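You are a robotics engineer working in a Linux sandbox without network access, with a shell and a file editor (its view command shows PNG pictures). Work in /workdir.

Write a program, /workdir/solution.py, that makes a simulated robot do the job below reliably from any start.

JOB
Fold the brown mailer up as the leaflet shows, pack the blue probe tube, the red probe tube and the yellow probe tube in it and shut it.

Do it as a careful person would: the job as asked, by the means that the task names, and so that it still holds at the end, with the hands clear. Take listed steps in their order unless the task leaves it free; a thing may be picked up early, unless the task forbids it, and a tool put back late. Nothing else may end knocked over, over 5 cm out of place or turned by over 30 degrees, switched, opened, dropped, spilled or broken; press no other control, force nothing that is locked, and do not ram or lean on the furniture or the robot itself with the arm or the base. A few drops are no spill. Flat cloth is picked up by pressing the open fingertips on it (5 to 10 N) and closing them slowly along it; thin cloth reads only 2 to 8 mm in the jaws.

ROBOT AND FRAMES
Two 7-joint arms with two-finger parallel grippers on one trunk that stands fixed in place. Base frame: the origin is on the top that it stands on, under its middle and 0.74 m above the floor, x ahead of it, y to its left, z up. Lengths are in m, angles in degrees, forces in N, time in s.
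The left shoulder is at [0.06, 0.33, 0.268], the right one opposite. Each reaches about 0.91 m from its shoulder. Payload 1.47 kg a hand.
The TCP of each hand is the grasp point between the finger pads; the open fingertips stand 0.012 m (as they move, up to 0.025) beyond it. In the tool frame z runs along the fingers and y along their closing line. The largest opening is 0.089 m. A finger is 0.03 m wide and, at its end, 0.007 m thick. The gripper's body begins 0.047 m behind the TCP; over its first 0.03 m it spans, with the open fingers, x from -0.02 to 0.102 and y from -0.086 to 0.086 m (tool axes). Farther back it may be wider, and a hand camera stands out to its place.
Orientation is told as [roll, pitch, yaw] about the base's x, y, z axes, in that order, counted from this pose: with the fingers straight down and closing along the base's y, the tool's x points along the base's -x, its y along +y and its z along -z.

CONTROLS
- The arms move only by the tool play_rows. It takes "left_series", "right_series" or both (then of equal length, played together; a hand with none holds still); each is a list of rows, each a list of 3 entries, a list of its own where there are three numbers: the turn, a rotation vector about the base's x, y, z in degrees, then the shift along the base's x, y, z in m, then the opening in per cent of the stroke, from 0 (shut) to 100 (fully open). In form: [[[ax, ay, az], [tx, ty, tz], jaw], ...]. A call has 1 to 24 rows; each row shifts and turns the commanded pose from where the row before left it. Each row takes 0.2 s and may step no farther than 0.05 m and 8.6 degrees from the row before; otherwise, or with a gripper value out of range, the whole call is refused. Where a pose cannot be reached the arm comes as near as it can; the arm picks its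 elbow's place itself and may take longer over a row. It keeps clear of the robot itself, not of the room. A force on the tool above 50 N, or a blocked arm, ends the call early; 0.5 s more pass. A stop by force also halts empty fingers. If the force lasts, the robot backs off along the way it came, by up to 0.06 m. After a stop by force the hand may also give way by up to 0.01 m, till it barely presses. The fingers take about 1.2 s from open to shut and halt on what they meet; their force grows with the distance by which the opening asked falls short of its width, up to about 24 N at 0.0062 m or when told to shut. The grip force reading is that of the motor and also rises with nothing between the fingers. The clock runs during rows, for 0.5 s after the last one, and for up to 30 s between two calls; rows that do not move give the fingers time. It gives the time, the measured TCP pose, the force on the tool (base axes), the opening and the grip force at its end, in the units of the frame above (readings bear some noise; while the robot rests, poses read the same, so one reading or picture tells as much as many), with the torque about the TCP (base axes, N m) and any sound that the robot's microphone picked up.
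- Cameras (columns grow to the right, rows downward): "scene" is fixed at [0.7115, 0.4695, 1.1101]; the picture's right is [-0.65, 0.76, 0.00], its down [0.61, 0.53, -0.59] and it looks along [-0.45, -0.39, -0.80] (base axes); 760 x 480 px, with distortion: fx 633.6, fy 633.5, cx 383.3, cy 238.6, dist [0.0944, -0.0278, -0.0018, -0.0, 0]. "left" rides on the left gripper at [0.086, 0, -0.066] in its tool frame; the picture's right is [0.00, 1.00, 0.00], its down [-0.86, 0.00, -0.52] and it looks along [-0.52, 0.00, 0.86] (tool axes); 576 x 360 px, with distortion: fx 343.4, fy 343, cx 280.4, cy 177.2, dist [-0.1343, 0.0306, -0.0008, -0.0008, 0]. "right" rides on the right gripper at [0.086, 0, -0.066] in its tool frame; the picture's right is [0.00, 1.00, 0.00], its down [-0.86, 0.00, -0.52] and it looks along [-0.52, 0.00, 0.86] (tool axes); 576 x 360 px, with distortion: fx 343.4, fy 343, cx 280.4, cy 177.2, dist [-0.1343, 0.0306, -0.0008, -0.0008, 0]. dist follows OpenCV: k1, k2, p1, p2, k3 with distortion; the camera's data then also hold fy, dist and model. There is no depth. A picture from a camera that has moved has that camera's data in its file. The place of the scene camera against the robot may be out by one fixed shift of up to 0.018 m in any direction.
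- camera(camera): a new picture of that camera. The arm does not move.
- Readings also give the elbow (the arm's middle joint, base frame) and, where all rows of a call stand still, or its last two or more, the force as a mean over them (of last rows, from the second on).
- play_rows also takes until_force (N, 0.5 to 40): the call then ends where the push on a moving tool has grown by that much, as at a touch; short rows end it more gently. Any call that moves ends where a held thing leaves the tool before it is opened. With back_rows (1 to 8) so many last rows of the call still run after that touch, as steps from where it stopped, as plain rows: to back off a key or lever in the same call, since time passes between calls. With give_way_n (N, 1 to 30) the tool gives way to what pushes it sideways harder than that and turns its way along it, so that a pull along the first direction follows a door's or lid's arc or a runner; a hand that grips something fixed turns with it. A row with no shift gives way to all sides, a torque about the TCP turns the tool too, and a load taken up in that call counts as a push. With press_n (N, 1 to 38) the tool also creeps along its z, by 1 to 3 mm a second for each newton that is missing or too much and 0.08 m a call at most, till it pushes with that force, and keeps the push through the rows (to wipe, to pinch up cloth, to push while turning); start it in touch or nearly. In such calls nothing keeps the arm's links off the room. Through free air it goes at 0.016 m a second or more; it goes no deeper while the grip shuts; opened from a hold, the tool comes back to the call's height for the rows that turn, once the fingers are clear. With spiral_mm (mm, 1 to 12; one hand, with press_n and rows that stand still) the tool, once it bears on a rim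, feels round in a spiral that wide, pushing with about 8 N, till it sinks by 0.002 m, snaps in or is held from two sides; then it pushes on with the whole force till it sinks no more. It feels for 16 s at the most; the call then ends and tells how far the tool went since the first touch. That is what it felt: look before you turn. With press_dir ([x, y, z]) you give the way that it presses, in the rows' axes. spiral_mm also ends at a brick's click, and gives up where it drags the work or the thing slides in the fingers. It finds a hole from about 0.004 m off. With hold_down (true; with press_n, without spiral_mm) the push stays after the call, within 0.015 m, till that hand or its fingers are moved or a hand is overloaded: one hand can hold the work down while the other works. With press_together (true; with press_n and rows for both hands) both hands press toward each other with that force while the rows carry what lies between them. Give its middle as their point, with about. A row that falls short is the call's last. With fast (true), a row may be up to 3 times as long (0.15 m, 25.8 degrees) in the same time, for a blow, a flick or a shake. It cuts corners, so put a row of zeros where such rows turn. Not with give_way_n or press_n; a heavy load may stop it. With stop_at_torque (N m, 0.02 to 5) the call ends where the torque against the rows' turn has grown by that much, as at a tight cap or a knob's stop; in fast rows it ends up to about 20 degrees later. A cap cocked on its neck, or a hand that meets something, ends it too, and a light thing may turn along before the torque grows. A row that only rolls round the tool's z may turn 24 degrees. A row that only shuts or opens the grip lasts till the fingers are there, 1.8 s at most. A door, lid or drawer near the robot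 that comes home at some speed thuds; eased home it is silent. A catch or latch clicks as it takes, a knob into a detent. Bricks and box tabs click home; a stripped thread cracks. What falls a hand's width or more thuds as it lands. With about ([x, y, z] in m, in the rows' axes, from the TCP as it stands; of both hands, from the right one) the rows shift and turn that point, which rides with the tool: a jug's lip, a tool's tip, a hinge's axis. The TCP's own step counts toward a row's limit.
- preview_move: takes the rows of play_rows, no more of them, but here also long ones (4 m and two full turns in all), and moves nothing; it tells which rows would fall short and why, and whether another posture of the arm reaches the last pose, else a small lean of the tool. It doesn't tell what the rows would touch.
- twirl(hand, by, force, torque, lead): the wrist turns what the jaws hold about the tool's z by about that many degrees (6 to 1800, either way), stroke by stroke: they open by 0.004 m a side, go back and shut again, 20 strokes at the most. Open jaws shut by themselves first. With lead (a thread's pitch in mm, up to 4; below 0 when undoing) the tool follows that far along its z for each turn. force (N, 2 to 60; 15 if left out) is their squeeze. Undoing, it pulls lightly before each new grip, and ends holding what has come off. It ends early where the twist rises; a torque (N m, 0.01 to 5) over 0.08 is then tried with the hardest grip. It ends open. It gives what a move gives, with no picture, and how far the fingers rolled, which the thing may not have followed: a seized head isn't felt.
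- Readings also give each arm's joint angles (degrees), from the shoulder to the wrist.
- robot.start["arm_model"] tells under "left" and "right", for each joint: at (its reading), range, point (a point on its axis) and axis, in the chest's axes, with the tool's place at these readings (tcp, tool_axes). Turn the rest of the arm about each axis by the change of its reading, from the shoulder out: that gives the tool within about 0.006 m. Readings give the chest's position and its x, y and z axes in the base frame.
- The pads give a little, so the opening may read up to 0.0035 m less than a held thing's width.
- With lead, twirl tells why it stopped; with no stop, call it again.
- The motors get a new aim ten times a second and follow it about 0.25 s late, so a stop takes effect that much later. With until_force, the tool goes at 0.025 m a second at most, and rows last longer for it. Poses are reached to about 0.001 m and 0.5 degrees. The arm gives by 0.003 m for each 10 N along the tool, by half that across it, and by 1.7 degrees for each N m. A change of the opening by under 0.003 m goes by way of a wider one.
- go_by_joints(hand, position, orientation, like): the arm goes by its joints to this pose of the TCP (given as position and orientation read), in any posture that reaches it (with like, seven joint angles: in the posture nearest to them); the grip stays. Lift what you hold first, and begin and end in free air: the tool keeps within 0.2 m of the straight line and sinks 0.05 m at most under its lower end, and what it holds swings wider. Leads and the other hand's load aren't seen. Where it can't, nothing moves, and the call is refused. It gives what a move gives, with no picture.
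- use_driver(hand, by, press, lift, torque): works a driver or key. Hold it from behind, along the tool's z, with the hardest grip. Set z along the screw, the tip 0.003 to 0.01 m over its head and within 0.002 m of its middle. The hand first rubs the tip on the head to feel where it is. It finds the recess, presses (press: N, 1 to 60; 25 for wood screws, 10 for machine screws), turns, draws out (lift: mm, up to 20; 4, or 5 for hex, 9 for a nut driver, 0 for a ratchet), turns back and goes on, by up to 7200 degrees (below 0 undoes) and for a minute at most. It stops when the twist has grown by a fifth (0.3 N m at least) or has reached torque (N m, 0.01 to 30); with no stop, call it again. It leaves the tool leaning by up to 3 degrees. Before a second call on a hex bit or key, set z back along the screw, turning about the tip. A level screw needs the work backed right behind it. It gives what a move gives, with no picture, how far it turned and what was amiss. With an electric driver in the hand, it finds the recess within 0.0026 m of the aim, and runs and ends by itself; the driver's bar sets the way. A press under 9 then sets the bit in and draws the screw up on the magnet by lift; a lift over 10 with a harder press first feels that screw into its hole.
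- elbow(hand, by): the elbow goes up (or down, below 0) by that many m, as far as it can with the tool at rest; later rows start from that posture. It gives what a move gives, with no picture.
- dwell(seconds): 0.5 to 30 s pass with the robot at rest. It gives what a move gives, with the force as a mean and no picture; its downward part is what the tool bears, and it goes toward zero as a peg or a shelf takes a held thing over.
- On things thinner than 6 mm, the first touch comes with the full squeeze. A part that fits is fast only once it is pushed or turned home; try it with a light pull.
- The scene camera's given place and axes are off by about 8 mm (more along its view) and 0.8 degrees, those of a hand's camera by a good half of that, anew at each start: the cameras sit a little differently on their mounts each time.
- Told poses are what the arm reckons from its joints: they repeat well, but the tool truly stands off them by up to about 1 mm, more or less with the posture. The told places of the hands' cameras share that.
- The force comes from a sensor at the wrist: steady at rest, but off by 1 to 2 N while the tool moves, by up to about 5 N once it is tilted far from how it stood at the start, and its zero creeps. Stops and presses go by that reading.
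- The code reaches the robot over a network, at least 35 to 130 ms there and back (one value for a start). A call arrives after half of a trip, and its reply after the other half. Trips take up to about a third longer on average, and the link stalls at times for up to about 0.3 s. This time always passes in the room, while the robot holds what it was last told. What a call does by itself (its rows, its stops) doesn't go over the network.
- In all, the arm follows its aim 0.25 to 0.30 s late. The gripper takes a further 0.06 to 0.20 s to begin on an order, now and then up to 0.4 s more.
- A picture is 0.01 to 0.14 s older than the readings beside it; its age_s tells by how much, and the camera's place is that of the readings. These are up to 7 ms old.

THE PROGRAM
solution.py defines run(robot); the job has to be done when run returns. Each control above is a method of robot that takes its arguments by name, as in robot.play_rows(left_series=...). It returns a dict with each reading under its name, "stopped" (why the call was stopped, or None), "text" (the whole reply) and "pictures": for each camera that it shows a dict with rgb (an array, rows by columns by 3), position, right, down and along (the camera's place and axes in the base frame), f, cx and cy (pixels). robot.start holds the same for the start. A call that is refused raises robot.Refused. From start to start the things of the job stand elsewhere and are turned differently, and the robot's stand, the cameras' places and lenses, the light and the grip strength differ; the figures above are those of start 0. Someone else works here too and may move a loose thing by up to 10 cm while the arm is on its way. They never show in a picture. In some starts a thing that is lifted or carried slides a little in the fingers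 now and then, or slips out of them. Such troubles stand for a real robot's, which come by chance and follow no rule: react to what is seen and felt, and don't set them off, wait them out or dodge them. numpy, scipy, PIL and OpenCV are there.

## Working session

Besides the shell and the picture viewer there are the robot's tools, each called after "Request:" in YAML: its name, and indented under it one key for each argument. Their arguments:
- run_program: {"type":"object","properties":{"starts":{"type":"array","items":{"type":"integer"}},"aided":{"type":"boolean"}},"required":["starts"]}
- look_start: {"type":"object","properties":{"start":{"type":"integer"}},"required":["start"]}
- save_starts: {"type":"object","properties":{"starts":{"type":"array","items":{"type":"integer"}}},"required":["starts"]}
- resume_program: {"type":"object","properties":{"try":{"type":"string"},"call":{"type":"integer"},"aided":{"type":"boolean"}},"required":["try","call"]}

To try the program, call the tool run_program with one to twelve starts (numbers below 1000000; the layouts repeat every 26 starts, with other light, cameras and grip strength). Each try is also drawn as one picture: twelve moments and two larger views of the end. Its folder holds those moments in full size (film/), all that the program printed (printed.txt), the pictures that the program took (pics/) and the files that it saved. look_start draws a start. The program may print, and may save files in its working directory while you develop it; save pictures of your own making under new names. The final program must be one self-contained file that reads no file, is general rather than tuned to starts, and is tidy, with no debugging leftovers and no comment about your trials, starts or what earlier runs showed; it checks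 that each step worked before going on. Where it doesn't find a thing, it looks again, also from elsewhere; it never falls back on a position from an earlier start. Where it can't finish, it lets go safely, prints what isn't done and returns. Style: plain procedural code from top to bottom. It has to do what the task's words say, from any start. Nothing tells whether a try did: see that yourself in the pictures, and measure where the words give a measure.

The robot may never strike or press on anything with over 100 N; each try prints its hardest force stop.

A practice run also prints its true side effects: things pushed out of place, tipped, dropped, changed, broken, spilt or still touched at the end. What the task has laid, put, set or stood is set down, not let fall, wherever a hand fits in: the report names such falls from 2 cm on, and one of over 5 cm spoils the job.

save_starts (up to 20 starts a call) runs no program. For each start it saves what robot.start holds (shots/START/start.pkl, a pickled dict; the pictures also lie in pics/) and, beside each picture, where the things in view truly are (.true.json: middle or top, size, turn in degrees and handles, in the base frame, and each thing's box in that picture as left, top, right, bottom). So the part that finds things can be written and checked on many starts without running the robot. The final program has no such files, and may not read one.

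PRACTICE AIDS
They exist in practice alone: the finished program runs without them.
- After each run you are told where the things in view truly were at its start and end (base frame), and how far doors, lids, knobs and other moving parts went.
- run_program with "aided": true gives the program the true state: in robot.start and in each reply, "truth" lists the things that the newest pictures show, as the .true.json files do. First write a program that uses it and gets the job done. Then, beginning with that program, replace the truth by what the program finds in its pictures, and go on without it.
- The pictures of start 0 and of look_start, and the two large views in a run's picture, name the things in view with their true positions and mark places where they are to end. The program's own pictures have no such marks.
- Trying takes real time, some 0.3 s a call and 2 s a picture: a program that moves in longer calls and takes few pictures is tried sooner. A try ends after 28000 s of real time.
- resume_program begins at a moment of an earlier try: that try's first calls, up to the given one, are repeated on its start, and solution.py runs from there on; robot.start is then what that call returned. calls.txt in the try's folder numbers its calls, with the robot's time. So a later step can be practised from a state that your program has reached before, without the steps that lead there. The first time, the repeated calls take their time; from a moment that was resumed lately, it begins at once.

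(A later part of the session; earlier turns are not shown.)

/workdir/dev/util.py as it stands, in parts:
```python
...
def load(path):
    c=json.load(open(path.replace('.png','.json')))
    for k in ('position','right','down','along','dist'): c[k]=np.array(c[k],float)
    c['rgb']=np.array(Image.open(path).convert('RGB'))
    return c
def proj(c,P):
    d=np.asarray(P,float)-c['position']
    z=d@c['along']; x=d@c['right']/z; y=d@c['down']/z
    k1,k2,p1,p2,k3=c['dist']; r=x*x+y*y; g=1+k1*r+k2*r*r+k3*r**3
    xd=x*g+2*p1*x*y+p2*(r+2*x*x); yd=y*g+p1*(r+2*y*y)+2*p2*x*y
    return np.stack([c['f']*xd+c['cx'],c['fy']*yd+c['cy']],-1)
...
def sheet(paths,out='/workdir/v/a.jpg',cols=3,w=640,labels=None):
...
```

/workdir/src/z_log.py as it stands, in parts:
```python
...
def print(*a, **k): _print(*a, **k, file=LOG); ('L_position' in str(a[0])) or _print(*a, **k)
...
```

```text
truly, parts that move: brown mailer front wall turns from 90 (shut) to 0 (open) degrees: 0 at the start, 0 to 139.6 on the way, 89 at the end; brown mailer right front ear turns from 90 (shut) to 0 (open) degrees: -0 at the start, -9.9 to 161.6 on the way, 89.4 at the end; brown mailer left front ear turns from 90 (shut) to 0 (open) degrees: -0 at the start, -9.9 to 143.3 on the way, 89.4 at the end; brown mailer back wall turns from 90 (shut) to 0 (open) degrees: -0 at the start, -0 to 142.1 on the way, 91.3 at the end; brown mailer right outer wall turns from 90 (shut) to 0 (open) degrees: -0 at the start, -0.2 to 90.4 on the way, 89.5 at the end; brown mailer left outer wall turns from 90 (shut) to 0 (open) degrees: -0 at the start, -0 to 90.4 on the way, 89.5 at the end; brown mailer right wall top turns from 90 (shut) to 0 (open) degrees: -0 at the start, -0 to 94.4 on the way, 93.2 at the end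; brown mailer right back ear turns from 90 (shut) to 0 (open) degrees: 0 at the start, -12.7 to 155.1 on the way, 89.4 at the end
done

start 57: the program ran to its end; ended at 689 s after 312 calls; force stops 0; side effects: none; picture: runs/056_start57/film.png
truly, at the start (base frame, m): brown mailer middle [0.27, 0.134, 0.002], turned 90.0 degrees; blue probe tube middle [0.093, -0.12, 0.009], turned -179.0 degrees; brown mailer inside top [0.266, 0.134, 0.003], turned 90.0 degrees; red probe tube middle [0.178, -0.173, 0.009], turned 173.0 degrees; yellow probe tube middle [0.231, -0.255, 0.009], turned 178.0 degrees; brown mailer front wall middle [0.348, 0.133, 0.002], turned to -0.0 degrees (shut 90.0, open 0.0); brown mailer left front ear middle [0.347, -0.004, 0.002], turned to -0.0 degrees (shut 90.0, open 0.0); brown mailer right front ear middle [0.347, 0.271, 0.002], turned to -0.0 degrees (shut 90.0, open 0.0); brown mailer left outer wall middle [0.27, -0.015, 0.002], turned to -0.0 degrees (shut 90.0, open 0.0); brown mailer back wall middle [0.191, 0.134, 0.002], turned to -0.0 degrees (shut 90.0, open 0.0); brown mailer right outer wall middle [0.27, 0.283, 0.002], turned to -0.0 degrees (shut 90.0, open 0.0); brown mailer left wall top middle [0.27, -0.048, 0.002], turned to 0.0 degrees (shut 90.0, open 0.0); brown mailer left inner wall middle [0.27, -0.08, 0.002], turned to 0.0 degrees (shut 90.0, open 0.0); brown mailer left back ear middle [0.193, -0.004, 0.002], turned to 0.0 degrees (shut 90.0, open 0.0); brown mailer right wall top middle [0.27, 0.315, 0.002], turned to 0.0 degrees (shut 90.0, open 0.0); brown mailer right back ear middle [0.193, 0.271, 0.002], turned to 0.0 degrees (shut 90.0, open 0.0)
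truly, at the end (base frame, m): brown mailer left wall top middle [0.288, -0.068, 0.061], turned to 87.1 degrees (shut 90.0, open 0.0); brown mailer left front ear middle [0.316, -0.068, 0.03], turned to 89.4 degrees (shut 90.0, open 0.0); brown mailer left outer wall middle [0.288, -0.072, 0.031], turned to 89.5 degrees (shut 90.0, open 0.0); brown mailer left inner wall middle [0.288, -0.065, 0.032], turned to 92.1 degrees (shut 90.0, open 0.0); brown mailer left lid wing middle [0.286, -0.059, 0.037], turned to 93.0 degrees (shut 90.0, open 0.0); brown mailer lid middle [0.287, 0.048, 0.058], turned to 91.3 degrees (shut 90.0, open 0.0); brown mailer right wall top middle [0.286, 0.164, 0.06], turned to 93.3 degrees (shut 90.0, open 0.0); brown mailer front wall middle [0.336, 0.048, 0.031], turned to 89.0 degrees (shut 90.0, open 0.0); brown mailer tuck flap middle [0.333, 0.048, 0.03], turned to 88.3 degrees (shut 90.0, open 0.0); brown mailer right outer wall middle [0.286, 0.167, 0.031], turned to 89.5 degrees (shut 90.0, open 0.0); brown mailer right inner wall middle [0.286, 0.16, 0.031], turned to 86.0 degrees (shut 90.0, open 0.0); brown mailer back wall middle [0.239, 0.047, 0.031], turned to 91.3 degrees (shut 90.0, open 0.0)
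truly, parts that move: brown mailer front wall turns from 90 (shut) to 0 (open) degrees: -0 at the start, -0 to 140.1 on the way, 89 at the end; brown mailer left front ear turns from 90 (shut) to 0 (open) degrees: -0 at the start, -10.9 to 140.3 on the way, 89.4 at the end; brown mailer right front ear turns from 90 (shut) to 0 (open) degrees: -0 at the start, -10.9 to 159.5 on the way, 89.4 at the end; brown mailer left outer wall turns from 90 (shut) to 0 (open) degrees: -0 at the start, -0 to 90.4 on the way, 89.5 at the end; brown mailer back wall turns from 90 (shut) to 0 (open) degrees: -0 at the start, -0 to 142.1 on the way, 91.3 at the end; brown mailer right outer wall turns from 90 (shut) to 0 (open) degrees: -0 at the start, -0.2 to 90.4 on the way, 89.5 at the end; brown mailer left wall top turns from 90 (shut) to 0 (open) degrees: 0 at the start, 0 to 88.4 on the way, 87.1 at the end; brown mailer left inner wall turns from 90 (shut) to 0 (open) degrees: 0 at the start, 0 to 109.6 on the way, 92.1 at the end
done

start 73: the program ran to its end; ended at 647 s after 328 calls; force stops 0; side effects: none; picture: runs/056_start73/film.png
truly, at the start (base frame, m): brown mailer middle [0.2, 0.184, 0.002], turned 74.0 degrees; blue probe tube middle [0.13, -0.103, 0.009], turned -176.0 degrees; brown mailer inside top [0.196, 0.185, 0.003], turned 74.0 degrees; red probe tube middle [0.035, -0.153, 0.009], turned -179.0 degrees; yellow probe tube middle [0.046, -0.198, 0.009], turned -180.0 degrees; brown mailer right front ear middle [0.312, 0.294, 0.002], turned to -0.0 degrees (shut 90.0, open 0.0); brown mailer front wall middle [0.275, 0.162, 0.002], turned to 0.0 degrees (shut 90.0, open 0.0); brown mailer right outer wall middle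 [0.241, 0.327, 0.002], turned to -0.0 degrees (shut 90.0, open 0.0); brown mailer right wall top middle [0.25, 0.358, 0.002], turned to 0.0 degrees (shut 90.0, open 0.0); brown mailer right inner wall middle [0.259, 0.389, 0.002], turned to 0.0 degrees (shut 90.0, open 0.0); brown mailer left front ear middle [0.236, 0.03, 0.002], turned to -0.0 degrees (shut 90.0, open 0.0); brown mailer right back ear middle [0.164, 0.337, 0.002], turned to 0.0 degrees (shut 90.0, open 0.0); brown mailer back wall middle [0.124, 0.205, 0.002], turned to -0.0 degrees (shut 90.0, open 0.0); brown mailer left inner wall middle [0.141, -0.022, 0.002], turned to 0.0 degrees (shut 90.0, open 0.0); brown mailer left wall top middle [0.15, 0.009, 0.002], turned to -0.0 degrees (shut 90.0, open 0.0); brown mailer left outer wall middle [0.159, 0.04, 0.002], turned to -0.0 degrees (shut 90.0, open 0.0)
truly, at the end (base frame, m): brown mailer middle [0.238, 0.141, 0.002], turned 2.0 degrees; blue probe tube middle [0.236, 0.176, 0.012], turned -178.0 degrees; red probe tube middle [0.238, 0.156, 0.012], turned -178.0 degrees; yellow probe tube middle [0.046, -0.198, 0.009], turned -180.0 degrees; brown mailer right lid wing middle [0.345, 0.188, 0.11], turned to 87.8 degrees (shut 90.0, open 0.0); brown mailer tuck flap middle [0.235, 0.216, 0.179], turned to 0.8 degrees (shut 90.0, open 0.0); brown mailer right wall top middle [0.354, 0.145, 0.061], turned to 82.1 degrees (shut 90.0, open 0.0); brown mailer right back ear middle [0.353, 0.177, 0.032], turned to 89.4 degrees (shut 90.0, open 0.0); brown mailer right outer wall middle [0.358, 0.145, 0.031], turned to 89.6 degrees (shut 90.0, open 0.0); brown mailer right front ear middle [0.355, 0.117, 0.03], turned to 89.4 degrees (shut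 90.0, open 0.0); brown mailer lid middle [0.235, 0.205, 0.107], turned to -1.3 degrees (shut 90.0, open 0.0); brown mailer back wall middle [0.236, 0.193, 0.031], turned to 82.4 degrees (shut 90.0, open 0.0); brown mailer front wall middle [0.24, 0.091, 0.031], turned to 89.5 degrees (shut 90.0, open 0.0); brown mailer left lid wing middle [0.129, 0.179, 0.11], turned to 91.5 degrees (shut 90.0, open 0.0)
truly, parts that move: brown mailer right front ear turns from 90 (shut) to 0 (open) degrees: -0 at the start, -10 to 160.4 on the way, 89.4 at the end; brown mailer front wall turns from 90 (shut) to 0 (open) degrees: 0 at the start, 0 to 139.7 on the way, 89.5 at the end; brown mailer right outer wall turns from 90 (shut) to 0 (open) degrees: -0 at the start, -0.2 to 90.4 on the way, 89.6 at the end; brown mailer right wall top turns from 90 (shut) to 0 (open) degrees: 0 at the start, 0 to 83.5 on the way, 82.1 at the end; brown mailer right inner wall turns from 90 (shut) to 0 (open) degrees: 0 at the start, 0 to 110.2 on the way, 97.1 at the end; brown mailer left front ear turns from 90 (shut) to 0 (open) degrees: -0 at the start, -10 to 138.9 on the way, 89.4 at the end; brown mailer right back ear turns from 90 (shut) to 0 (open) degrees: 0 at the start, -13 to 151.1 on the way, 89.4 at the end; brown mailer back wall turns from 90 (shut) to 0 (open) degrees: -0 at the start, -0.8 to 142.2 on the way, 82.4 at the end
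While packing the tubes: the right hand came down on something beside the tube.
While packing the tubes: the right hand could not reach its goal.
While packing the tubes: the right hand could not reach its goal.
While packing the tubes: the right hand could not reach its goal.
While packing the tubes: the right hand could not reach its goal.
NOT DONE packing the tubes

start 91: the program ran to its end; ended at 742 s after 367 calls; force stops 0; side effects: none; picture: runs/056_start91/film.png
truly, at the start (base frame, m): brown mailer middle [0.213, 0.135, 0.002], turned 61.0 degrees; blue probe tube middle [0.176, -0.109, 0.009], turned -178.0 degrees; brown mailer inside top [0.209, 0.137, 0.003], turned 61.0 degrees; red probe tube middle [0.184, -0.163, 0.009], turned -177.0 degrees; yellow probe tube middle [0.188, -0.251, 0.009], turned 178.0 degrees; brown mailer right front ear middle [0.347, 0.217, 0.002], turned to -0.0 degrees (shut 90.0, open 0.0); brown mailer front wall middle [0.281, 0.097, 0.002], turned to 0.0 degrees (shut 90.0, open 0.0); brown mailer right outer wall middle [0.285, 0.265, 0.002], turned to -0.0 degrees (shut 90.0, open 0.0); brown mailer right wall top middle [0.301, 0.294, 0.002], turned to -0.0 degrees (shut 90.0, open 0.0); brown mailer right inner wall middle [0.317, 0.322, 0.002], turned to 0.0 degrees (shut 90.0, open 0.0); brown mailer right back ear middle [0.212, 0.292, 0.002], turned to 0.0 degrees (shut 90.0, open 0.0); brown mailer back wall middle [0.144, 0.173, 0.002], turned to -0.0 degrees (shut 90.0, open 0.0); brown mailer left front ear middle [0.213, -0.023, 0.002], turned to -0.0 degrees (shut 90.0, open 0.0); brown mailer right lid wing middle [0.14, 0.323, 0.002], turned to 0.0 degrees (shut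 90.0, open 0.0); brown mailer left outer wall middle [0.14, 0.005, 0.002], turned to -0.0 degrees (shut 90.0, open 0.0)
truly, at the end (base frame, m): brown mailer left wall top middle [0.286, -0.067, 0.061], turned to 86.8 degrees (shut 90.0, open 0.0); brown mailer left front ear middle [0.315, -0.067, 0.03], turned to 89.4 degrees (shut 90.0, open 0.0); brown mailer left outer wall middle [0.286, -0.071, 0.031], turned to 89.5 degrees (shut 90.0, open 0.0); brown mailer left lid wing middle [0.285, -0.059, 0.037], turned to 91.3 degrees (shut 90.0, open 0.0); brown mailer left inner wall middle [0.286, -0.063, 0.032], turned to 92.5 degrees (shut 90.0, open 0.0); brown mailer lid middle [0.285, 0.049, 0.059], turned to 91.0 degrees (shut 90.0, open 0.0); brown mailer right wall top middle [0.284, 0.165, 0.06], turned to 93.2 degrees (shut 90.0, open 0.0); brown mailer front wall middle [0.335, 0.049, 0.031], turned to 88.2 degrees (shut 90.0, open 0.0); brown mailer tuck flap middle [0.332, 0.049, 0.03], turned to 88.5 degrees (shut 90.0, open 0.0); brown mailer right lid wing middle [0.283, 0.157, 0.037], turned to 88.9 degrees (shut 90.0, open 0.0); brown mailer right outer wall middle [0.284, 0.168, 0.031], turned to 89.5 degrees (shut 90.0, open 0.0); brown mailer right inner wall middle [0.285, 0.161, 0.031], turned to 86.1 degrees (shut 90.0, open 0.0); brown mailer back wall middle [0.237, 0.049, 0.031], turned to 91.3 degrees (shut 90.0, open 0.0)
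truly, parts that move: brown mailer right front ear turns from 90 (shut) to 0 (open) degrees: -0 at the start, -9.5 to 159.4 on the way, 89.4 at the end; brown mailer front wall turns from 90 (shut) to 0 (open) degrees: 0 at the start, 0 to 139.4 on the way, 88.2 at the end; brown mailer right outer wall turns from 90 (shut) to 0 (open) degrees: -0 at the start, -0.3 to 90.4 on the way, 89.5 at the end; brown mailer right wall top turns from 90 (shut) to 0 (open) degrees: -0 at the start, -0.1 to 94.4 on the way, 93.2 at the end; brown mailer right inner wall turns from 90 (shut) to 0 (open) degrees: 0 at the start, 0 to 110.1 on the way, 86.1 at the end; brown mailer right back ear turns from 90 (shut) to 0 (open) degrees: 0 at the start, -12.4 to 151.2 on the way, 89.4 at the end; brown mailer back wall turns from 90 (shut) to 0 (open) degrees: -0 at the start, -0 to 142 on the way, 91.3 at the end; brown mailer left front ear turns from 90 (shut) to 0 (open) degrees: -0 at the start, -9.5 to 141.7 on the way, 89.4 at the end
While packing the tubes: the tube met something on its way into the mailer.
While packing the tubes: no tube is between the right fingers.
done

start 81: the program ran to its end; ended at 671 s after 320 calls; force stops 0; side effects: none; picture: runs/056_start81/film.png
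truly, at the start (base frame, m): brown mailer middle [0.235, 0.157, 0.002], turned 95.0 degrees; blue probe tube middle [0.075, -0.072, 0.009], turned 179.0 degrees; brown mailer inside top [0.231, 0.157, 0.003], turned 95.0 degrees; red probe tube middle [0.234, -0.173, 0.009], turned -155.0 degrees; yellow probe tube middle [0.205, -0.264, 0.009], turned -174.0 degrees; brown mailer front wall middle [0.313, 0.165, 0.002], turned to 0.0 degrees (shut 90.0, open 0.0); brown mailer left front ear middle [0.325, 0.028, 0.002], turned to -0.0 degrees (shut 90.0, open 0.0); brown mailer right front ear middle [0.299, 0.301, 0.002], turned to -0.0 degrees (shut 90.0, open 0.0); brown mailer left outer wall middle [0.25, 0.009, 0.002], turned to -0.0 degrees (shut 90.0, open 0.0); brown mailer left wall top middle [0.253, -0.024, 0.002], turned to -0.0 degrees (shut 90.0, open 0.0); brown mailer right outer wall middle [0.221, 0.305, 0.002], turned to -0.0 degrees (shut 90.0, open 0.0); brown mailer left inner wall middle [0.256, -0.056, 0.002], turned to 0.0 degrees (shut 90.0, open 0.0); brown mailer back wall middle [0.157, 0.15, 0.002], turned to -0.0 degrees (shut 90.0, open 0.0); brown mailer right wall top middle [0.218, 0.338, 0.002], turned to -0.0 degrees (shut 90.0, open 0.0); brown mailer left back ear middle [0.172, 0.013, 0.002], turned to 0.0 degrees (shut 90.0, open 0.0); brown mailer right inner wall middle [0.215, 0.37, 0.002], turned to 0.0 degrees (shut 90.0, open 0.0)
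truly, at the end (base frame, m): brown mailer middle [0.288, 0.048, 0.002], turned 90.0 degrees; brown mailer left wall top middle [0.287, -0.068, 0.061], turned to 87.1 degrees (shut 90.0, open 0.0); brown mailer left front ear middle [0.315, -0.068, 0.03], turned to 89.4 degrees (shut 90.0, open 0.0); brown mailer left outer wall middle [0.287, -0.072, 0.031], turned to 89.5 degrees (shut 90.0, open 0.0); brown mailer left inner wall middle [0.287, -0.064, 0.032], turned to 92.2 degrees (shut 90.0, open 0.0); brown mailer left lid wing middle [0.286, -0.059, 0.037], turned to 93.2 degrees (shut 90.0, open 0.0); brown mailer right wall top middle [0.288, 0.164, 0.06], turned to 93.3 degrees (shut 90.0, open 0.0); brown mailer lid middle [0.287, 0.048, 0.058], turned to 91.3 degrees (shut 90.0, open 0.0); brown mailer front wall middle [0.337, 0.048, 0.031], turned to 89.0 degrees (shut 90.0, open 0.0); brown mailer tuck flap middle [0.334, 0.048, 0.03], turned to 88.3 degrees (shut 90.0, open 0.0); brown mailer right outer wall middle [0.288, 0.167, 0.031], turned to 89.5 degrees (shut 90.0, open 0.0); brown mailer right inner wall middle [0.288, 0.16, 0.031], turned to 86.0 degrees (shut 90.0, open 0.0); brown mailer back wall middle [0.239, 0.048, 0.031], turned to 91.3 degrees (shut 90.0, open 0.0)
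truly, parts that move: brown mailer front wall turns from 90 (shut) to 0 (open) degrees: 0 at the start, 0 to 139.7 on the way, 89 at the end; brown mailer left front ear turns from 90 (shut) to 0 (open) degrees: -0 at the start, -10.1 to 139 on the way, 89.4 at the end; brown mailer right front ear turns from 90 (shut) to 0 (open) degrees: -0 at the start, -10.1 to 160.9 on the way, 89.6 at the end; brown mailer left outer wall turns from 90 (shut) to 0 (open) degrees: -0 at the start, -0 to 90.5 on the way, 89.5 at the end; brown mailer left wall top turns from 90 (shut) to 0 (open) degrees: -0 at the start, -0 to 88.5 on the way, 87.1 at the end; brown mailer right outer wall turns from 90 (shut) to 0 (open) degrees: -0 at the start, -0.2 to 90.5 on the way, 89.5 at the end; brown mailer left inner wall turns from 90 (shut) to 0 (open) degrees: 0 at the start, 0 to 110.6 on the way, 92.2 at the end; brown mailer back wall turns from 90 (shut) to 0 (open) degrees: -0 at the start, -0.2 to 142.1 on the way, 91.3 at the end
done

start 94: the program ran to its end; ended at 700 s after 335 calls; force stops 0; side effects: none; picture: runs/056_start94/film.png
truly, at the start (base frame, m): brown mailer middle [0.232, 0.162, 0.002], turned 85.0 degrees; blue probe tube middle [0.173, -0.105, 0.009], turned 174.0 degrees; brown mailer inside top [0.228, 0.162, 0.003], turned 85.0 degrees; red probe tube middle [0.125, -0.156, 0.009], turned 180.0 degrees; yellow probe tube middle [0.136, -0.213, 0.009], turned 168.0 degrees; brown mailer front wall middle [0.31, 0.155, 0.002], turned to 0.0 degrees (shut 90.0, open 0.0); brown mailer left front ear middle [0.297, 0.019, 0.002], turned to -0.0 degrees (shut 90.0, open 0.0); brown mailer right front ear middle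 [0.321, 0.292, 0.002], turned to -0.0 degrees (shut 90.0, open 0.0); brown mailer left outer wall middle [0.219, 0.014, 0.002], turned to -0.0 degrees (shut 90.0, open 0.0); brown mailer left inner wall middle [0.214, -0.051, 0.002], turned to 0.0 degrees (shut 90.0, open 0.0); brown mailer left wall top middle [0.217, -0.019, 0.002], turned to -0.0 degrees (shut 90.0, open 0.0); brown mailer right outer wall middle [0.245, 0.311, 0.002], turned to -0.0 degrees (shut 90.0, open 0.0); brown mailer back wall middle [0.154, 0.169, 0.002], turned to -0.0 degrees (shut 90.0, open 0.0); brown mailer right wall top middle [0.248, 0.343, 0.002], turned to -0.0 degrees (shut 90.0, open 0.0); brown mailer left back ear middle [0.144, 0.032, 0.002], turned to 0.0 degrees (shut 90.0, open 0.0); brown mailer right back ear middle [0.167, 0.305, 0.002], turned to 0.0 degrees (shut 90.0, open 0.0)
truly, at the end (base frame, m): brown mailer left wall top middle [0.288, -0.069, 0.061], turned to 86.3 degrees (shut 90.0, open 0.0); brown mailer left front ear middle [0.316, -0.069, 0.03], turned to 89.4 degrees (shut 90.0, open 0.0); brown mailer left outer wall middle [0.288, -0.073, 0.031], turned to 89.5 degrees (shut 90.0, open 0.0); brown mailer left lid wing middle [0.286, -0.06, 0.037], turned to 91.7 degrees (shut 90.0, open 0.0); brown mailer left inner wall middle [0.288, -0.065, 0.032], turned to 93.0 degrees (shut 90.0, open 0.0); brown mailer lid middle [0.287, 0.047, 0.058], turned to 91.3 degrees (shut 90.0, open 0.0); brown mailer front wall middle [0.337, 0.047, 0.031], turned to 89.0 degrees (shut 90.0, open 0.0); brown mailer right wall top middle [0.287, 0.163, 0.06], turned to 93.3 degrees (shut 90.0, open 0.0); brown mailer tuck flap middle [0.333, 0.047, 0.03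], turned to 88.3 degrees (shut 90.0, open 0.0); brown mailer right lid wing middle [0.285, 0.155, 0.037], turned to 88.9 degrees (shut 90.0, open 0.0); brown mailer right outer wall middle [0.286, 0.166, 0.031], turned to 89.5 degrees (shut 90.0, open 0.0); brown mailer right inner wall middle [0.287, 0.159, 0.031], turned to 86.0 degrees (shut 90.0, open 0.0); brown mailer back wall middle [0.239, 0.047, 0.031], turned to 91.3 degrees (shut 90.0, open 0.0)
truly, parts that move: brown mailer front wall turns from 90 (shut) to 0 (open) degrees: 0 at the start, 0 to 140 on the way, 89 at the end; brown mailer left front ear turns from 90 (shut) to 0 (open) degrees: -0 at the start, -10.8 to 138.7 on the way, 89.4 at the end; brown mailer right front ear turns from 90 (shut) to 0 (open) degrees: -0 at the start, -10.8 to 162.9 on the way, 89.5 at the end; brown mailer left outer wall turns from 90 (shut) to 0 (open) degrees: -0 at the start, -0 to 90.5 on the way, 89.5 at the end; brown mailer left inner wall turns from 90 (shut) to 0 (open) degrees: 0 at the start, 0 to 110.1 on the way, 93 at the end; brown mailer left wall top turns from 90 (shut) to 0 (open) degrees: -0 at the start, -0 to 88.1 on the way, 86.3 at the end; brown mailer right outer wall turns from 90 (shut) to 0 (open) degrees: -0 at the start, -0.2 to 90.4 on the way, 89.5 at the end; brown mailer back wall turns from 90 (shut) to 0 (open) degrees: -0 at the start, -0 to 142.4 on the way, 91.3 at the end
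done

start 80: the program ran to its end; ended at 649 s after 315 calls; force stops 0; side effects: none; picture: runs/056_start80/film.png
truly, at the start (base frame, m): brown mailer middle [0.23, 0.277, 0.002], turned 74.0 degrees; blue probe tube middle [0.26, -0.003, 0.009], turned -171.0 degrees; brown mailer inside top [0.226, 0.278, 0.003], turned 74.0 degrees; red probe tube middle [0.14, -0.073, 0.009], turned -173.0 degrees; yellow probe tube middle [0.234, -0.202, 0.009], turned 156.0 degrees; brown mailer right front ear middle [0.342, 0.387, 0.002], turned to -0.0 degrees (shut 90.0, open 0.0); brown mailer right outer wall middle [0.272, 0.42, 0.002], turned to -0.0 degrees (shut 90.0, open 0.0); brown mailer right wall top middle [0.281, 0.452, 0.002], turned to -0.0 degrees (shut 90.0, open 0.0); brown mailer right inner wall middle [0.29, 0.482, 0.002], turned to 0.0 degrees (shut 90.0, open 0.0); brown mailer front wall middle [0.305, 0.255, 0.002], turned to 0.0 degrees (shut 90.0, open 0.0); brown mailer left front ear middle [0.265, 0.124, 0.002], turned to -0.0 degrees (shut 90.0, open 0.0); brown mailer back wall middle [0.154, 0.299, 0.002], turned to -0.0 degrees (shut 90.0, open 0.0); masking tape middle [0.377, 0.748, 0.503], turned 5.0 degrees; brown mailer left wall top middle [0.178, 0.103, 0.002], turned to -0.0 degrees (shut 90.0, open 0.0); brown mailer left outer wall middle [0.188, 0.134, 0.002], turned to -0.0 degrees (shut 90.0, open 0.0); brown mailer left inner wall middle [0.169, 0.072, 0.002], turned to 0.0 degrees (shut 90.0, open 0.0)
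truly, at the end (base frame, m): brown mailer middle [0.285, 0.048, 0.002], turned 90.0 degrees; brown mailer left wall top middle [0.286, -0.069, 0.061], turned to 86.3 degrees (shut 90.0, open 0.0); brown mailer left front ear middle [0.314, -0.068, 0.03], turned to 89.4 degrees (shut 90.0, open 0.0); brown mailer left outer wall middle [0.286, -0.072, 0.031], turned to 89.5 degrees (shut 90.0, open 0.0); brown mailer left lid wing middle [0.284, -0.06, 0.037], turned to 91.6 degrees (shut 90.0, open 0.0); brown mailer left inner wall middle [0.286, -0.065, 0.032], turned to 92.9 degrees (shut 90.0, open 0.0); brown mailer right wall top middle [0.284, 0.164, 0.06], turned to 93.3 degrees (shut 90.0, open 0.0); brown mailer lid middle [0.285, 0.048, 0.058], turned to 91.2 degrees (shut 90.0, open 0.0); brown mailer front wall middle [0.334, 0.048, 0.031], turned to 89.0 degrees (shut 90.0, open 0.0); brown mailer tuck flap middle [0.331, 0.048, 0.03], turned to 88.3 degrees (shut 90.0, open 0.0); brown mailer right outer wall middle [0.284, 0.167, 0.031], turned to 89.5 degrees (shut 90.0, open 0.0); brown mailer right inner wall middle [0.284, 0.16, 0.031], turned to 86.0 degrees (shut 90.0, open 0.0); brown mailer back wall middle [0.237, 0.047, 0.031], turned to 91.3 degrees (shut 90.0, open 0.0); towel middle [0.161, -0.492, 0.016], its own corners [[0.185, -0.493, 0.001], [0.205, -0.425, 0.019], [0.203, -0.437, 0.019], [0.104, -0.581, 0.001]], 28% lying open
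truly, parts that move: brown mailer right front ear turns from 90 (shut) to 0 (open) degrees: -0 at the start, -10 to 158.7 on the way, 89.4 at the end; brown mailer right outer wall turns from 90 (shut) to 0 (open) degrees: -0 at the start, -0.2 to 90.4 on the way, 89.5 at the end; brown mailer right wall top turns from 90 (shut) to 0 (open) degrees: -0 at the start, -0 to 94.3 on the way, 93.3 at the end; brown mailer right inner wall turns from 90 (shut) to 0 (open) degrees: 0 at the start, 0 to 110.4 on the way, 86 at the end; brown mailer front wall turns from 90 (shut) to 0 (open) degrees: 0 at the start, 0 to 139.6 on the way, 89 at the end; brown mailer left front ear turns from 90 (shut) to 0 (open) degrees: -0 at the start, -10 to 138.8 on the way, 89.4 at the end; brown mailer back wall turns from 90 (shut) to 0 (open) degrees: -0 at the start, -0 to 142.1 on the way, 91.3 at the end; brown mailer left wall top turns from 90 (shut) to 0 (open) degrees: -0 at the start, -0 to 88.1 on the way, 86.3 at the end
done
```

```bash
cd /workdir; for s in 73 91; do echo "== $s"; grep -n "" runs/056_start$s/log.txt | cut -d: -f2- | cut -c1-300 | sed -n '/w+=/,$p'; done; ls runs/056_start73/pics | grep scene.png | tr '\n' ' '; ls runs/056_start91/pics | grep scene.png | tr '\n' ' '; python3 - <<'E'
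import sys; sys.path.insert(0,'dev')
from util import *
import glob
fs=sorted(glob.glob('runs/056_start72/pics/*.png'))
fs=[fs[5],fs[10],fs[11]]
for s,k in ((73,slice(1,3)),(91,slice(1,3))):
    for f in sorted(glob.glob(f'runs/056_start{s}/pics/*scene.png'))[k]:
        n=int(os.path.basename(f)[:3]); d=os.path.dirname(f)
        fs+=[f,f'{d}/{n+1:03d}_left.png',f'{d}/{n+2:03d}_right.png']
sheet(fs,cols=3,w=560)
E
```

```text
== 73
444 c194 L23 240,142,2 w+=87
475 c212 in b(15,0)
487 c218 in b(-15,2)
While packing the tubes: the right hand came down on something beside the tube.
494 c222 in pack_tubes fetch_tube draw_tube_out grip_tube
L_position: [0.5096, 0.2195, 0.3294]; L_contact_force: [0.3, 0.1, -0.4]; R_position: [0.1221, -0.1525, 0.0438]; R_contact_force: [0.5, 0.0, -0.6]
511 c235 in b(-15,1)
515 c237 L31 red 104,-159,2 sh0.84 err 0,0,0
549 c259 in b(-14,1) r(15,-1)
561 c265 in b(-33,1) r(-14,1)
While packing the tubes: the right hand could not reach its goal.
568 c269 in pack_tubes fetch_tube draw_tube_out grip_tube move
L_position: [0.5101, 0.22, 0.3301]; L_contact_force: [0.2, -0.1, -0.4]; R_position: [0.1328, -0.1987, 0.044]; R_contact_force: [0.4, -0.2, -0.4]; R hand out of reach, approached as far as the arm can: row 3 (row 3: the arm would meet the robot's body; short by 0
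583 c282 in b(-33,1) r(-14,0)
While packing the tubes: the right hand could not reach its goal.
590 c286 in pack_tubes fetch_tube draw_tube_out grip_tube move
L_position: [0.5105, 0.2199, 0.3299]; L_contact_force: [0.3, 0.1, -0.1]; R_position: [0.1331, -0.1989, 0.043]; R_contact_force: [0.8, -0.3, -0.6]; R hand out of reach, approached as far as the arm can: row 3 (row 3: the arm would meet the robot's body; short by 0
606 c299 in b(-33,1) r(-15,1)
While packing the tubes: the right hand could not reach its goal.
613 c303 in pack_tubes fetch_tube draw_tube_out grip_tube move
L_position: [0.51, 0.2199, 0.3299]; L_contact_force: [0.1, 0.2, -0.1]; R_position: [0.1334, -0.1984, 0.0427]; R_contact_force: [0.8, -0.2, -0.5]; R hand out of reach, approached as far as the arm can: row 3 (row 3: the arm would meet the robot's body; short by 0
630 c316 in b(-33,1) r(-14,1)
While packing the tubes: the right hand could not reach its goal.
636 c320 in pack_tubes fetch_tube draw_tube_out grip_tube move
L_position: [0.5093, 0.2193, 0.3302]; L_contact_force: [0.2, 0.1, 0.0]; R_position: [0.134, -0.199, 0.0423]; R_contact_force: [0.6, -0.4, -0.4]; R hand out of reach, approached as far as the arm can: row 3 (row 3: the arm would meet the robot's body; short by 0
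NOT DONE packing the tubes
== 91
433 c193 L24 254,140,2 w+=84
444 c199 L26 blue 190,-110,2 sh0.51 err 0,0,0
While packing the tubes: the tube met something on its way into the mailer.
461 c207 in pack_tubes fetch_tube lay_tube_in
L_position: [0.51, 0.2195, 0.3298]; L_contact_force: [0.4, 0.2, 0.4]; R_position: [0.1907, -0.1102, 0.0371]; R_contact_force: [-0.4, -0.1, 0.3]
482 c222 L29 blue 176,-112,2 sh0.59 err 0,0,0
503 c234 in b(15,3)
515 c240 in b(-14,2)
While packing the tubes: no tube is between the right fingers.
522 c245 in pack_tubes fetch_tube grip_tube
L_position: [0.5095, 0.2197, 0.3295]; L_contact_force: [0.4, 0.3, 0.2]; R_position: [0.1825, -0.1642, 0.0347]; R_contact_force: [-0.8, 0.0, 0.8]
541 c258 in b(-14,4)
544 c260 L35 red 219,-215,4 sh0.57 err 0,0,0
550 c265 in b(-14,4)
585 c287 in b(-16,3) r(16,2)
597 c293 in b(-30,4) r(-11,0)
632 c315 in b(-30,4) r(-11,0) y(16,1)
660 c329 L45 282,48,90 w+=89
664 c331 L46 282,48,90 sh0.72
684 c340 L47 282,48,90 tuck=54
716 c356 L48 285,50,90 back=90 lid=91 tuck=90
done
000_scene.png 266_scene.png 315_scene.png 332_scene.png 349_scene.png 366_scene.png 000_scene.png 248_scene.png 288_scene.png 
```

View /workdir/v/a.jpg

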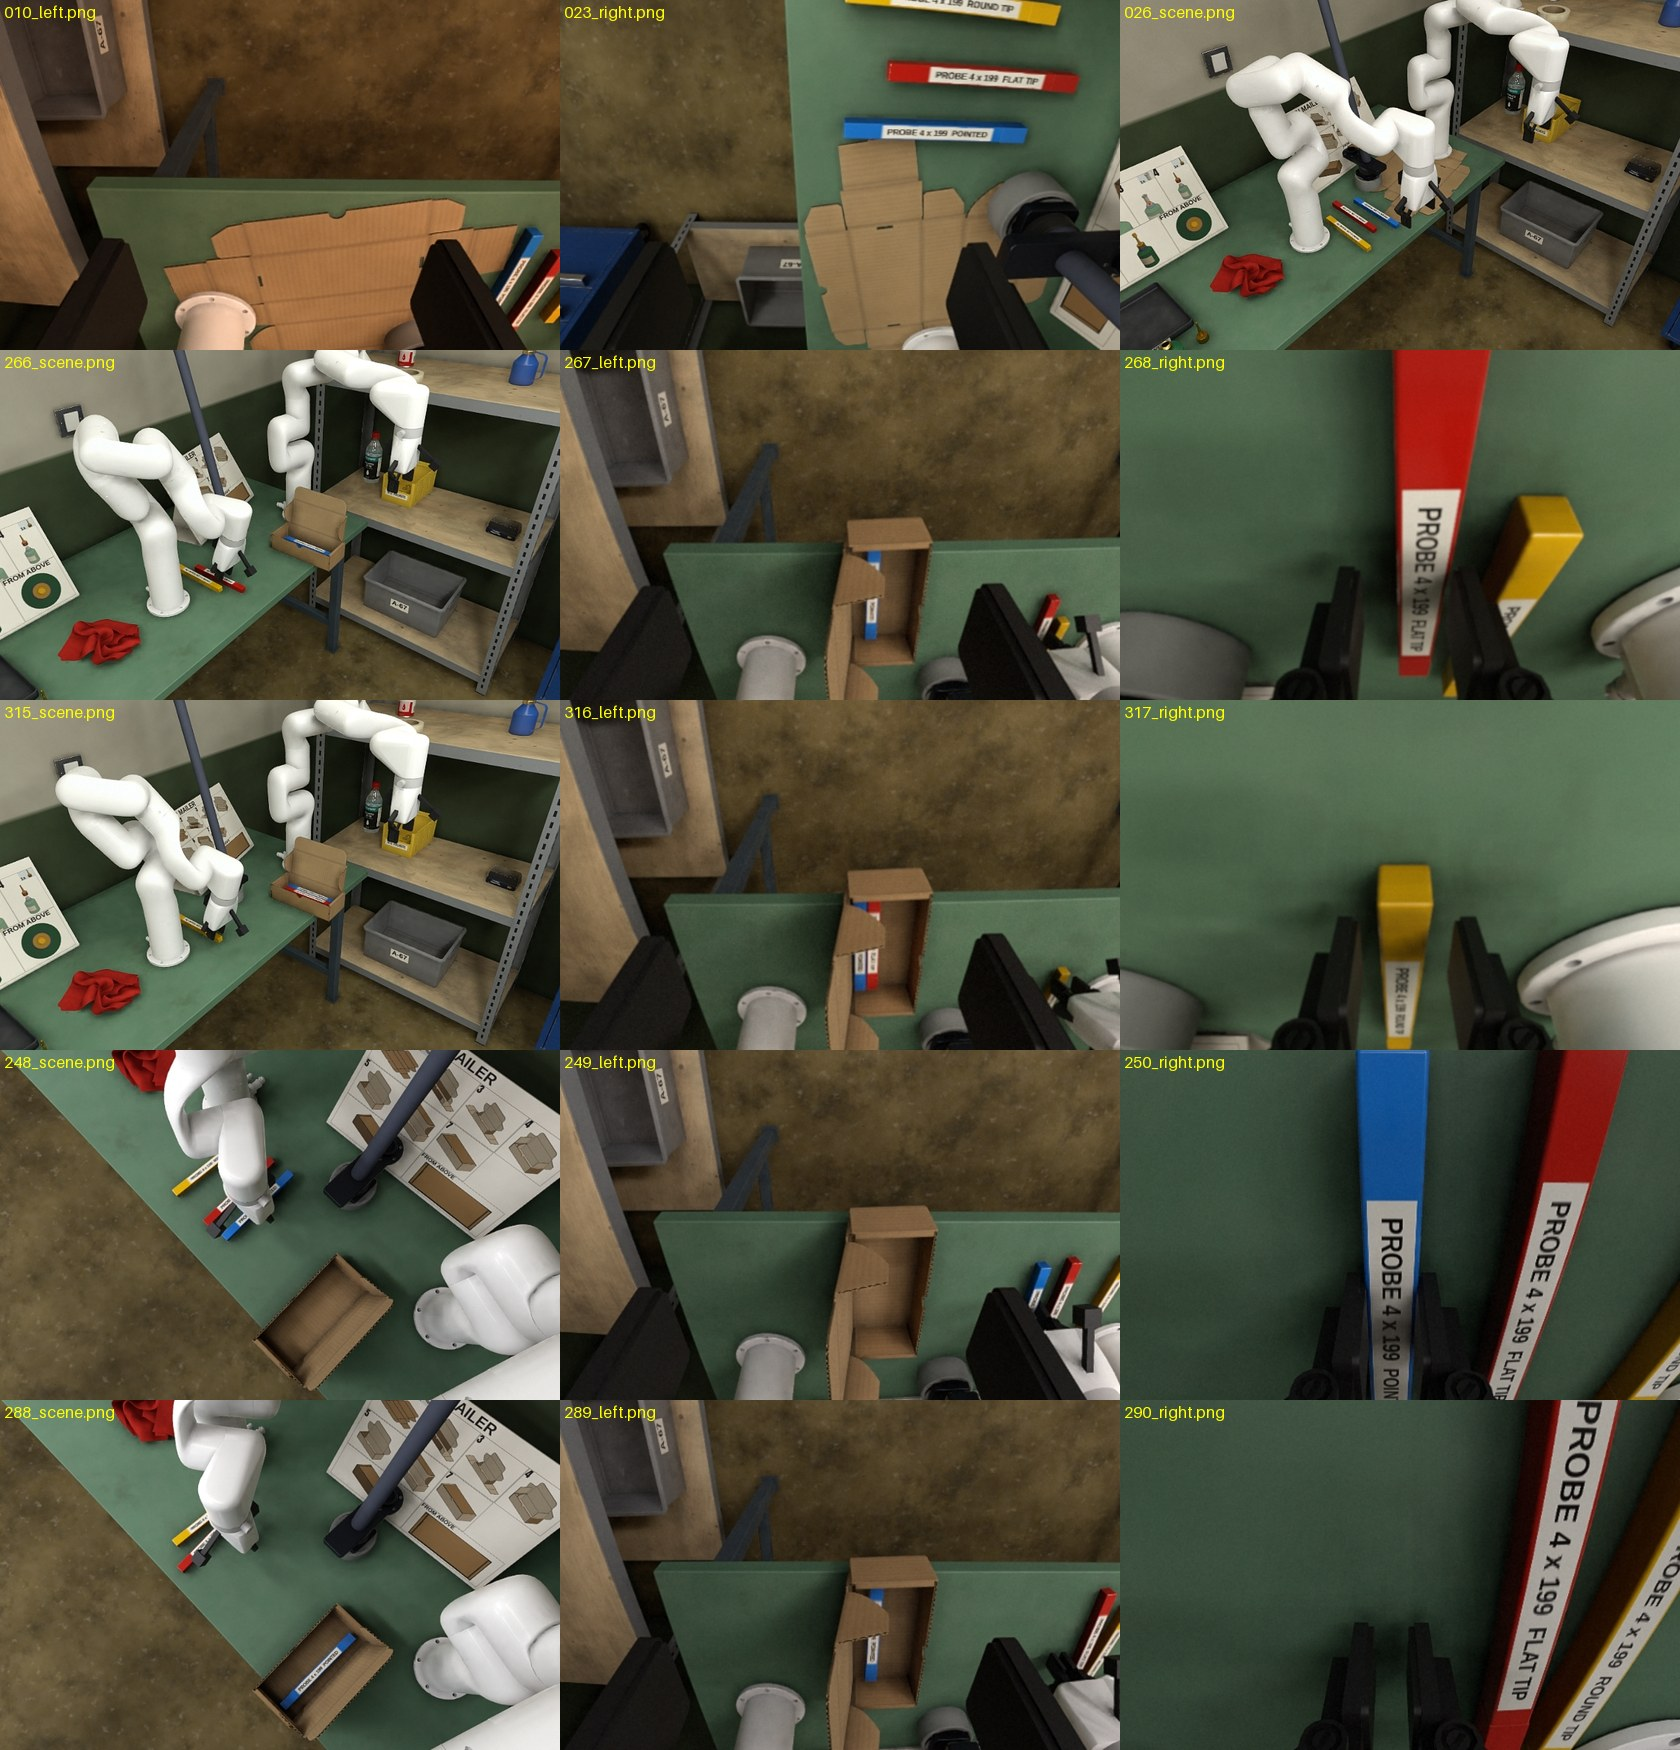

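```bash
cd /workdir; ls shots | wc -l; cat > dev/cast.py <<'E'
import sys; sys.path.insert(0,'dev')
from util import *
import glob
rows=[]
def bench_colour(c):
    # bench pixels by geometry: strip at y -330..-20 in front of the bases, robust to tubes
    pts=np.array([(x,y,0) for x in np.arange(.15,.29,.01) for y in np.arange(-.45,.41,.01)])
    d=(pts-c['position'])@c['along']; uv=proj(c,pts); ok=(d>.05)&(uv[:,0]>2)&(uv[:,0]<573)&(uv[:,1]>2)&(uv[:,1]<357)
    im=cv2.GaussianBlur(np.float32(c['rgb']),(0,0),1.5)+6
    p=im[uv[ok,1].astype(int),uv[ok,0].astype(int)]
    w,k=np.log(p[:,0]/p[:,1]),np.log(p[:,2]/p[:,1])
    g=(w+k<-0.3)&(np.abs(w-k)<0.75)&(p[:,1]>50)
    if g.sum()<20: return None
    return np.median(w[g]),np.median(k[g]),np.median(p[g,1])
for d in sorted(glob.glob('runs/05[256]_start*')):
    out=d[5:]
    for h,idx in (('left',(2,3)),('right',(2,5))):
        fs=sorted(glob.glob(d+f'/pics/*_{h}.png'))
        for i in idx:
            r=bench_colour(load(fs[i])); out+='  %s %5.2f %5.2f %3.0f'%(h[0],*r) if r else '  none'
    print(out)
E
python3 dev/cast.py
```

```text
26
052_start26  l -0.28 -0.22  94  l -0.28 -0.22  92  r -0.25 -0.24  98  r -0.25 -0.23 100
052_start28  l -0.29 -0.23 100  l -0.28 -0.23 104  r -0.31 -0.22  97  r -0.29 -0.21  98
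052_start33  l -0.28 -0.22 111  l -0.29 -0.22 117  r -0.26 -0.22 123  r -0.26 -0.21 137
052_start37  l -0.23 -0.24  88  l -0.23 -0.23  88  r -0.23 -0.27  88  r -0.22 -0.26  85
052_start41  l -0.29 -0.18  99  l -0.30 -0.17  95  r -0.28 -0.20  89  r -0.26 -0.19  90
052_start45  l -0.30 -0.16 131  l -0.30 -0.16 120  r -0.33 -0.14 113  r -0.31 -0.12 123
055_start53  l -0.27 -0.19  91  l -0.28 -0.19  93  r -0.25 -0.21  93  r -0.24 -0.20  93
055_start55  l -0.26 -0.24  96  l -0.26 -0.24 114  r -0.29 -0.23  96  r -0.28 -0.22 110
055_start56  l -0.25 -0.24 108  l -0.25 -0.24  97  r -0.32 -0.17 120  r -0.31 -0.16 127
055_start58  l -0.29 -0.24  98  l -0.30 -0.24 101  r -0.26 -0.24 100  r -0.25 -0.23  94
055_start60  l -0.30 -0.19  97  l -0.30 -0.18  96  r -0.30 -0.14 101  r -0.30 -0.13 103
055_start61  l -0.32 -0.14  96  l -0.33 -0.13  84  r -0.32 -0.18 112  r -0.31 -0.16 112
055_start62  l -0.28 -0.17  88  l -0.29 -0.17  95  r -0.29 -0.18  96  r -0.29 -0.18  92
055_start64  l -0.27 -0.28 102  l -0.27 -0.28  97  r -0.25 -0.26 104  r -0.24 -0.25 108
055_start65  l -0.21 -0.25  87  l -0.21 -0.25  91  r -0.21 -0.25  90  r -0.20 -0.24  94
055_start66  l -0.32 -0.18 110  l -0.33 -0.18 105  r -0.33 -0.17 126  r -0.32 -0.16 119
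055_start68  l -0.15 -0.32 120  l -0.16 -0.32 115  r -0.23 -0.25 137  r -0.22 -0.24 129
055_start69  l -0.21 -0.29 122  l -0.21 -0.28 135  r -0.23 -0.26 123  r -0.21 -0.25 142
056_start57  l -0.21 -0.27  95  l -0.21 -0.26 101  r -0.22 -0.23 113  r -0.21 -0.23 118
056_start70  l -0.27 -0.19 119  l -0.29 -0.19 107  r -0.23 -0.20 140  r -0.21 -0.19 131
056_start72  l -0.07 -0.40  91  l -0.07 -0.39  94  r -0.24 -0.27 105  r -0.23 -0.26 106
056_start73  l -0.22 -0.27 113  l -0.22 -0.27 111  r -0.23 -0.27 117  r -0.23 -0.26 127
056_start74  l -0.25 -0.19 114  l -0.26 -0.19 114  r -0.23 -0.21 132  r -0.22 -0.20 151
056_start75  l -0.24 -0.23  87  l -0.24 -0.23  84  r -0.25 -0.29  88  r -0.23 -0.29  86
056_start76  l -0.29 -0.23 102  l -0.30 -0.23  96  r -0.29 -0.22 123  r -0.27 -0.21 101
056_start77  l -0.22 -0.32 102  l -0.22 -0.31 102  r -0.26 -0.28 110  r -0.25 -0.27 105
056_start80  l -0.29 -0.23 108  l -0.28 -0.22 119  r -0.24 -0.26 126  r -0.23 -0.25 131
056_start81  l -0.28 -0.23  87  l -0.28 -0.23  92  r -0.29 -0.21  95  r -0.28 -0.19 111
056_start91  l -0.23 -0.24 100  l -0.24 -0.24  92  r -0.25 -0.23  82  r -0.24 -0.22  80
056_start94  l -0.24 -0.24 104  l -0.26 -0.24  93  r -0.26 -0.24 117  r -0.24 -0.22 106
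```

```bash
cd /workdir; cat dev/v5.py | head -40; cat dev/vt.py | head -30; python3 - <<'E'
import sys; sys.path.insert(0,'dev')
from util import *
ims=[];lab=[]
for d,n in (('056_start91',26),('056_start91',29),('055_start55',30),('055_start55',31),('055_start66',26),('056_start91',35)):
    p=pickle.load(open(f'runs/{d}/look{n:03d}.pkl','rb')); ims.append(p['pics'][0][1]['rgb']); lab.append(f"{d} {n} {np.round(p['prior']['tubes'].get('blue',0))}")
sheet(ims,cols=3,w=576,labels=lab)
E
```

```text
from vt import *
def load(run,k):
    l=pickle.load(open(f'/workdir/runs/{run}/look{k:03d}.pkl','rb')); state.clear(); state.update(l['prior']); return l,make_view(*l['pics'][0])
def show(l,v,sh,keys):
    e=np.array([v[k] for k in PLACE])-l['true']['place']; e[2]=wrap(e[2]); print(np.round(e,1),'%.2f'%sh,*['%.0f/%.0f'%(v[k],l['true']['folds'][k]) for k in keys])
for run,k,side in (('052_start37',21,-1),('052_start37',20,-1),('052_start37',18,1),('052_start37',17,1),('052_start26',20,-1),('052_start45',20,-1),('052_start41',21,-1),('052_start28',19,1)):
    l,view=load(run,k); parts=[(p,side) for p in SIDE_WALL]; t0=time.time()
    watch(shapes=[dict(zip(parts, folds)) for folds in ((89.5, 84, 95.5), (48, 43, 60), (33, 46, 66), (25, 4, 4), (0, 0, 0))])
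    show(l,*fit_mailer(view),parts)
print(time.time()-t0)
for run,k in (('052_start26',40),('052_start26',36),('052_start28',45),('052_start28',41),('052_start33',40),('052_start41',40),('052_start45',39),('052_start45',35)):
    l,view=load(run,k); watch(shapes=[{"lid": lid} for lid in (91, 68, 52, 36, 18, 0)]); show(l,*fit_mailer(view),['lid','back'])
import sys,time,glob,pickle; sys.path.insert(0,'/workdir')
import numpy as np, cv2
from dev.util import sheet
G={}; exec(''.join(open(f'/workdir/src/{n}.py').read() for n in('a_motion','b_model','c_vision')),G); globals().update(G)
def pic_of(p):
    lens=np.array([[p["f"],0,p["cx"]],[0,p["fy"],p["cy"]],[0,0,1]]); ideal=np.array([[FOCAL,0,CANVAS[0]/2],[0,FOCAL,CANVAS[1]/2],[0,0,1]])
    return cv2.undistort(p['rgb'],lens,np.array(p['dist'],float),None,ideal) if 0 else cv2.remap(p['rgb'],*cv2.initUndistortRectifyMap(lens,np.array(p['dist'],float),None,ideal,CANVAS,cv2.CV_32FC1),cv2.INTER_LINEAR)
def draw(p,view,thing,values,im=None,k=2,wire=False):
    if im is None: im=cv2.resize(pic_of(p),None,fx=k,fy=k,interpolation=cv2.INTER_CUBIC)
    fr=frames_of(thing,values); cam=camera_of(view,values)
    if wire:
        for n,(t,s) in fr.items():
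            q=project(cam,SOLIDS[n][1]@t.T+s)
            for x in q: cv2.circle(im,tuple(((x+0.5)*k-0.5).round().astype(int).tolist()),1,(0,255,255),-1)
    o,pt,n=silhouette(fr,cam); px=project(cam,placed(fr,o,pt)); d,vis=nearest_edges(view[thing],px,n,3)
    for x,e,v in zip(px,d,vis): cv2.circle(im,tuple(((x+0.5)*k-0.5).round().astype(int).tolist()),2,(0,255,0) if abs(e)<1.8 else (255,0,0) if v or e==e else (60,60,255),-1)
    return im
```

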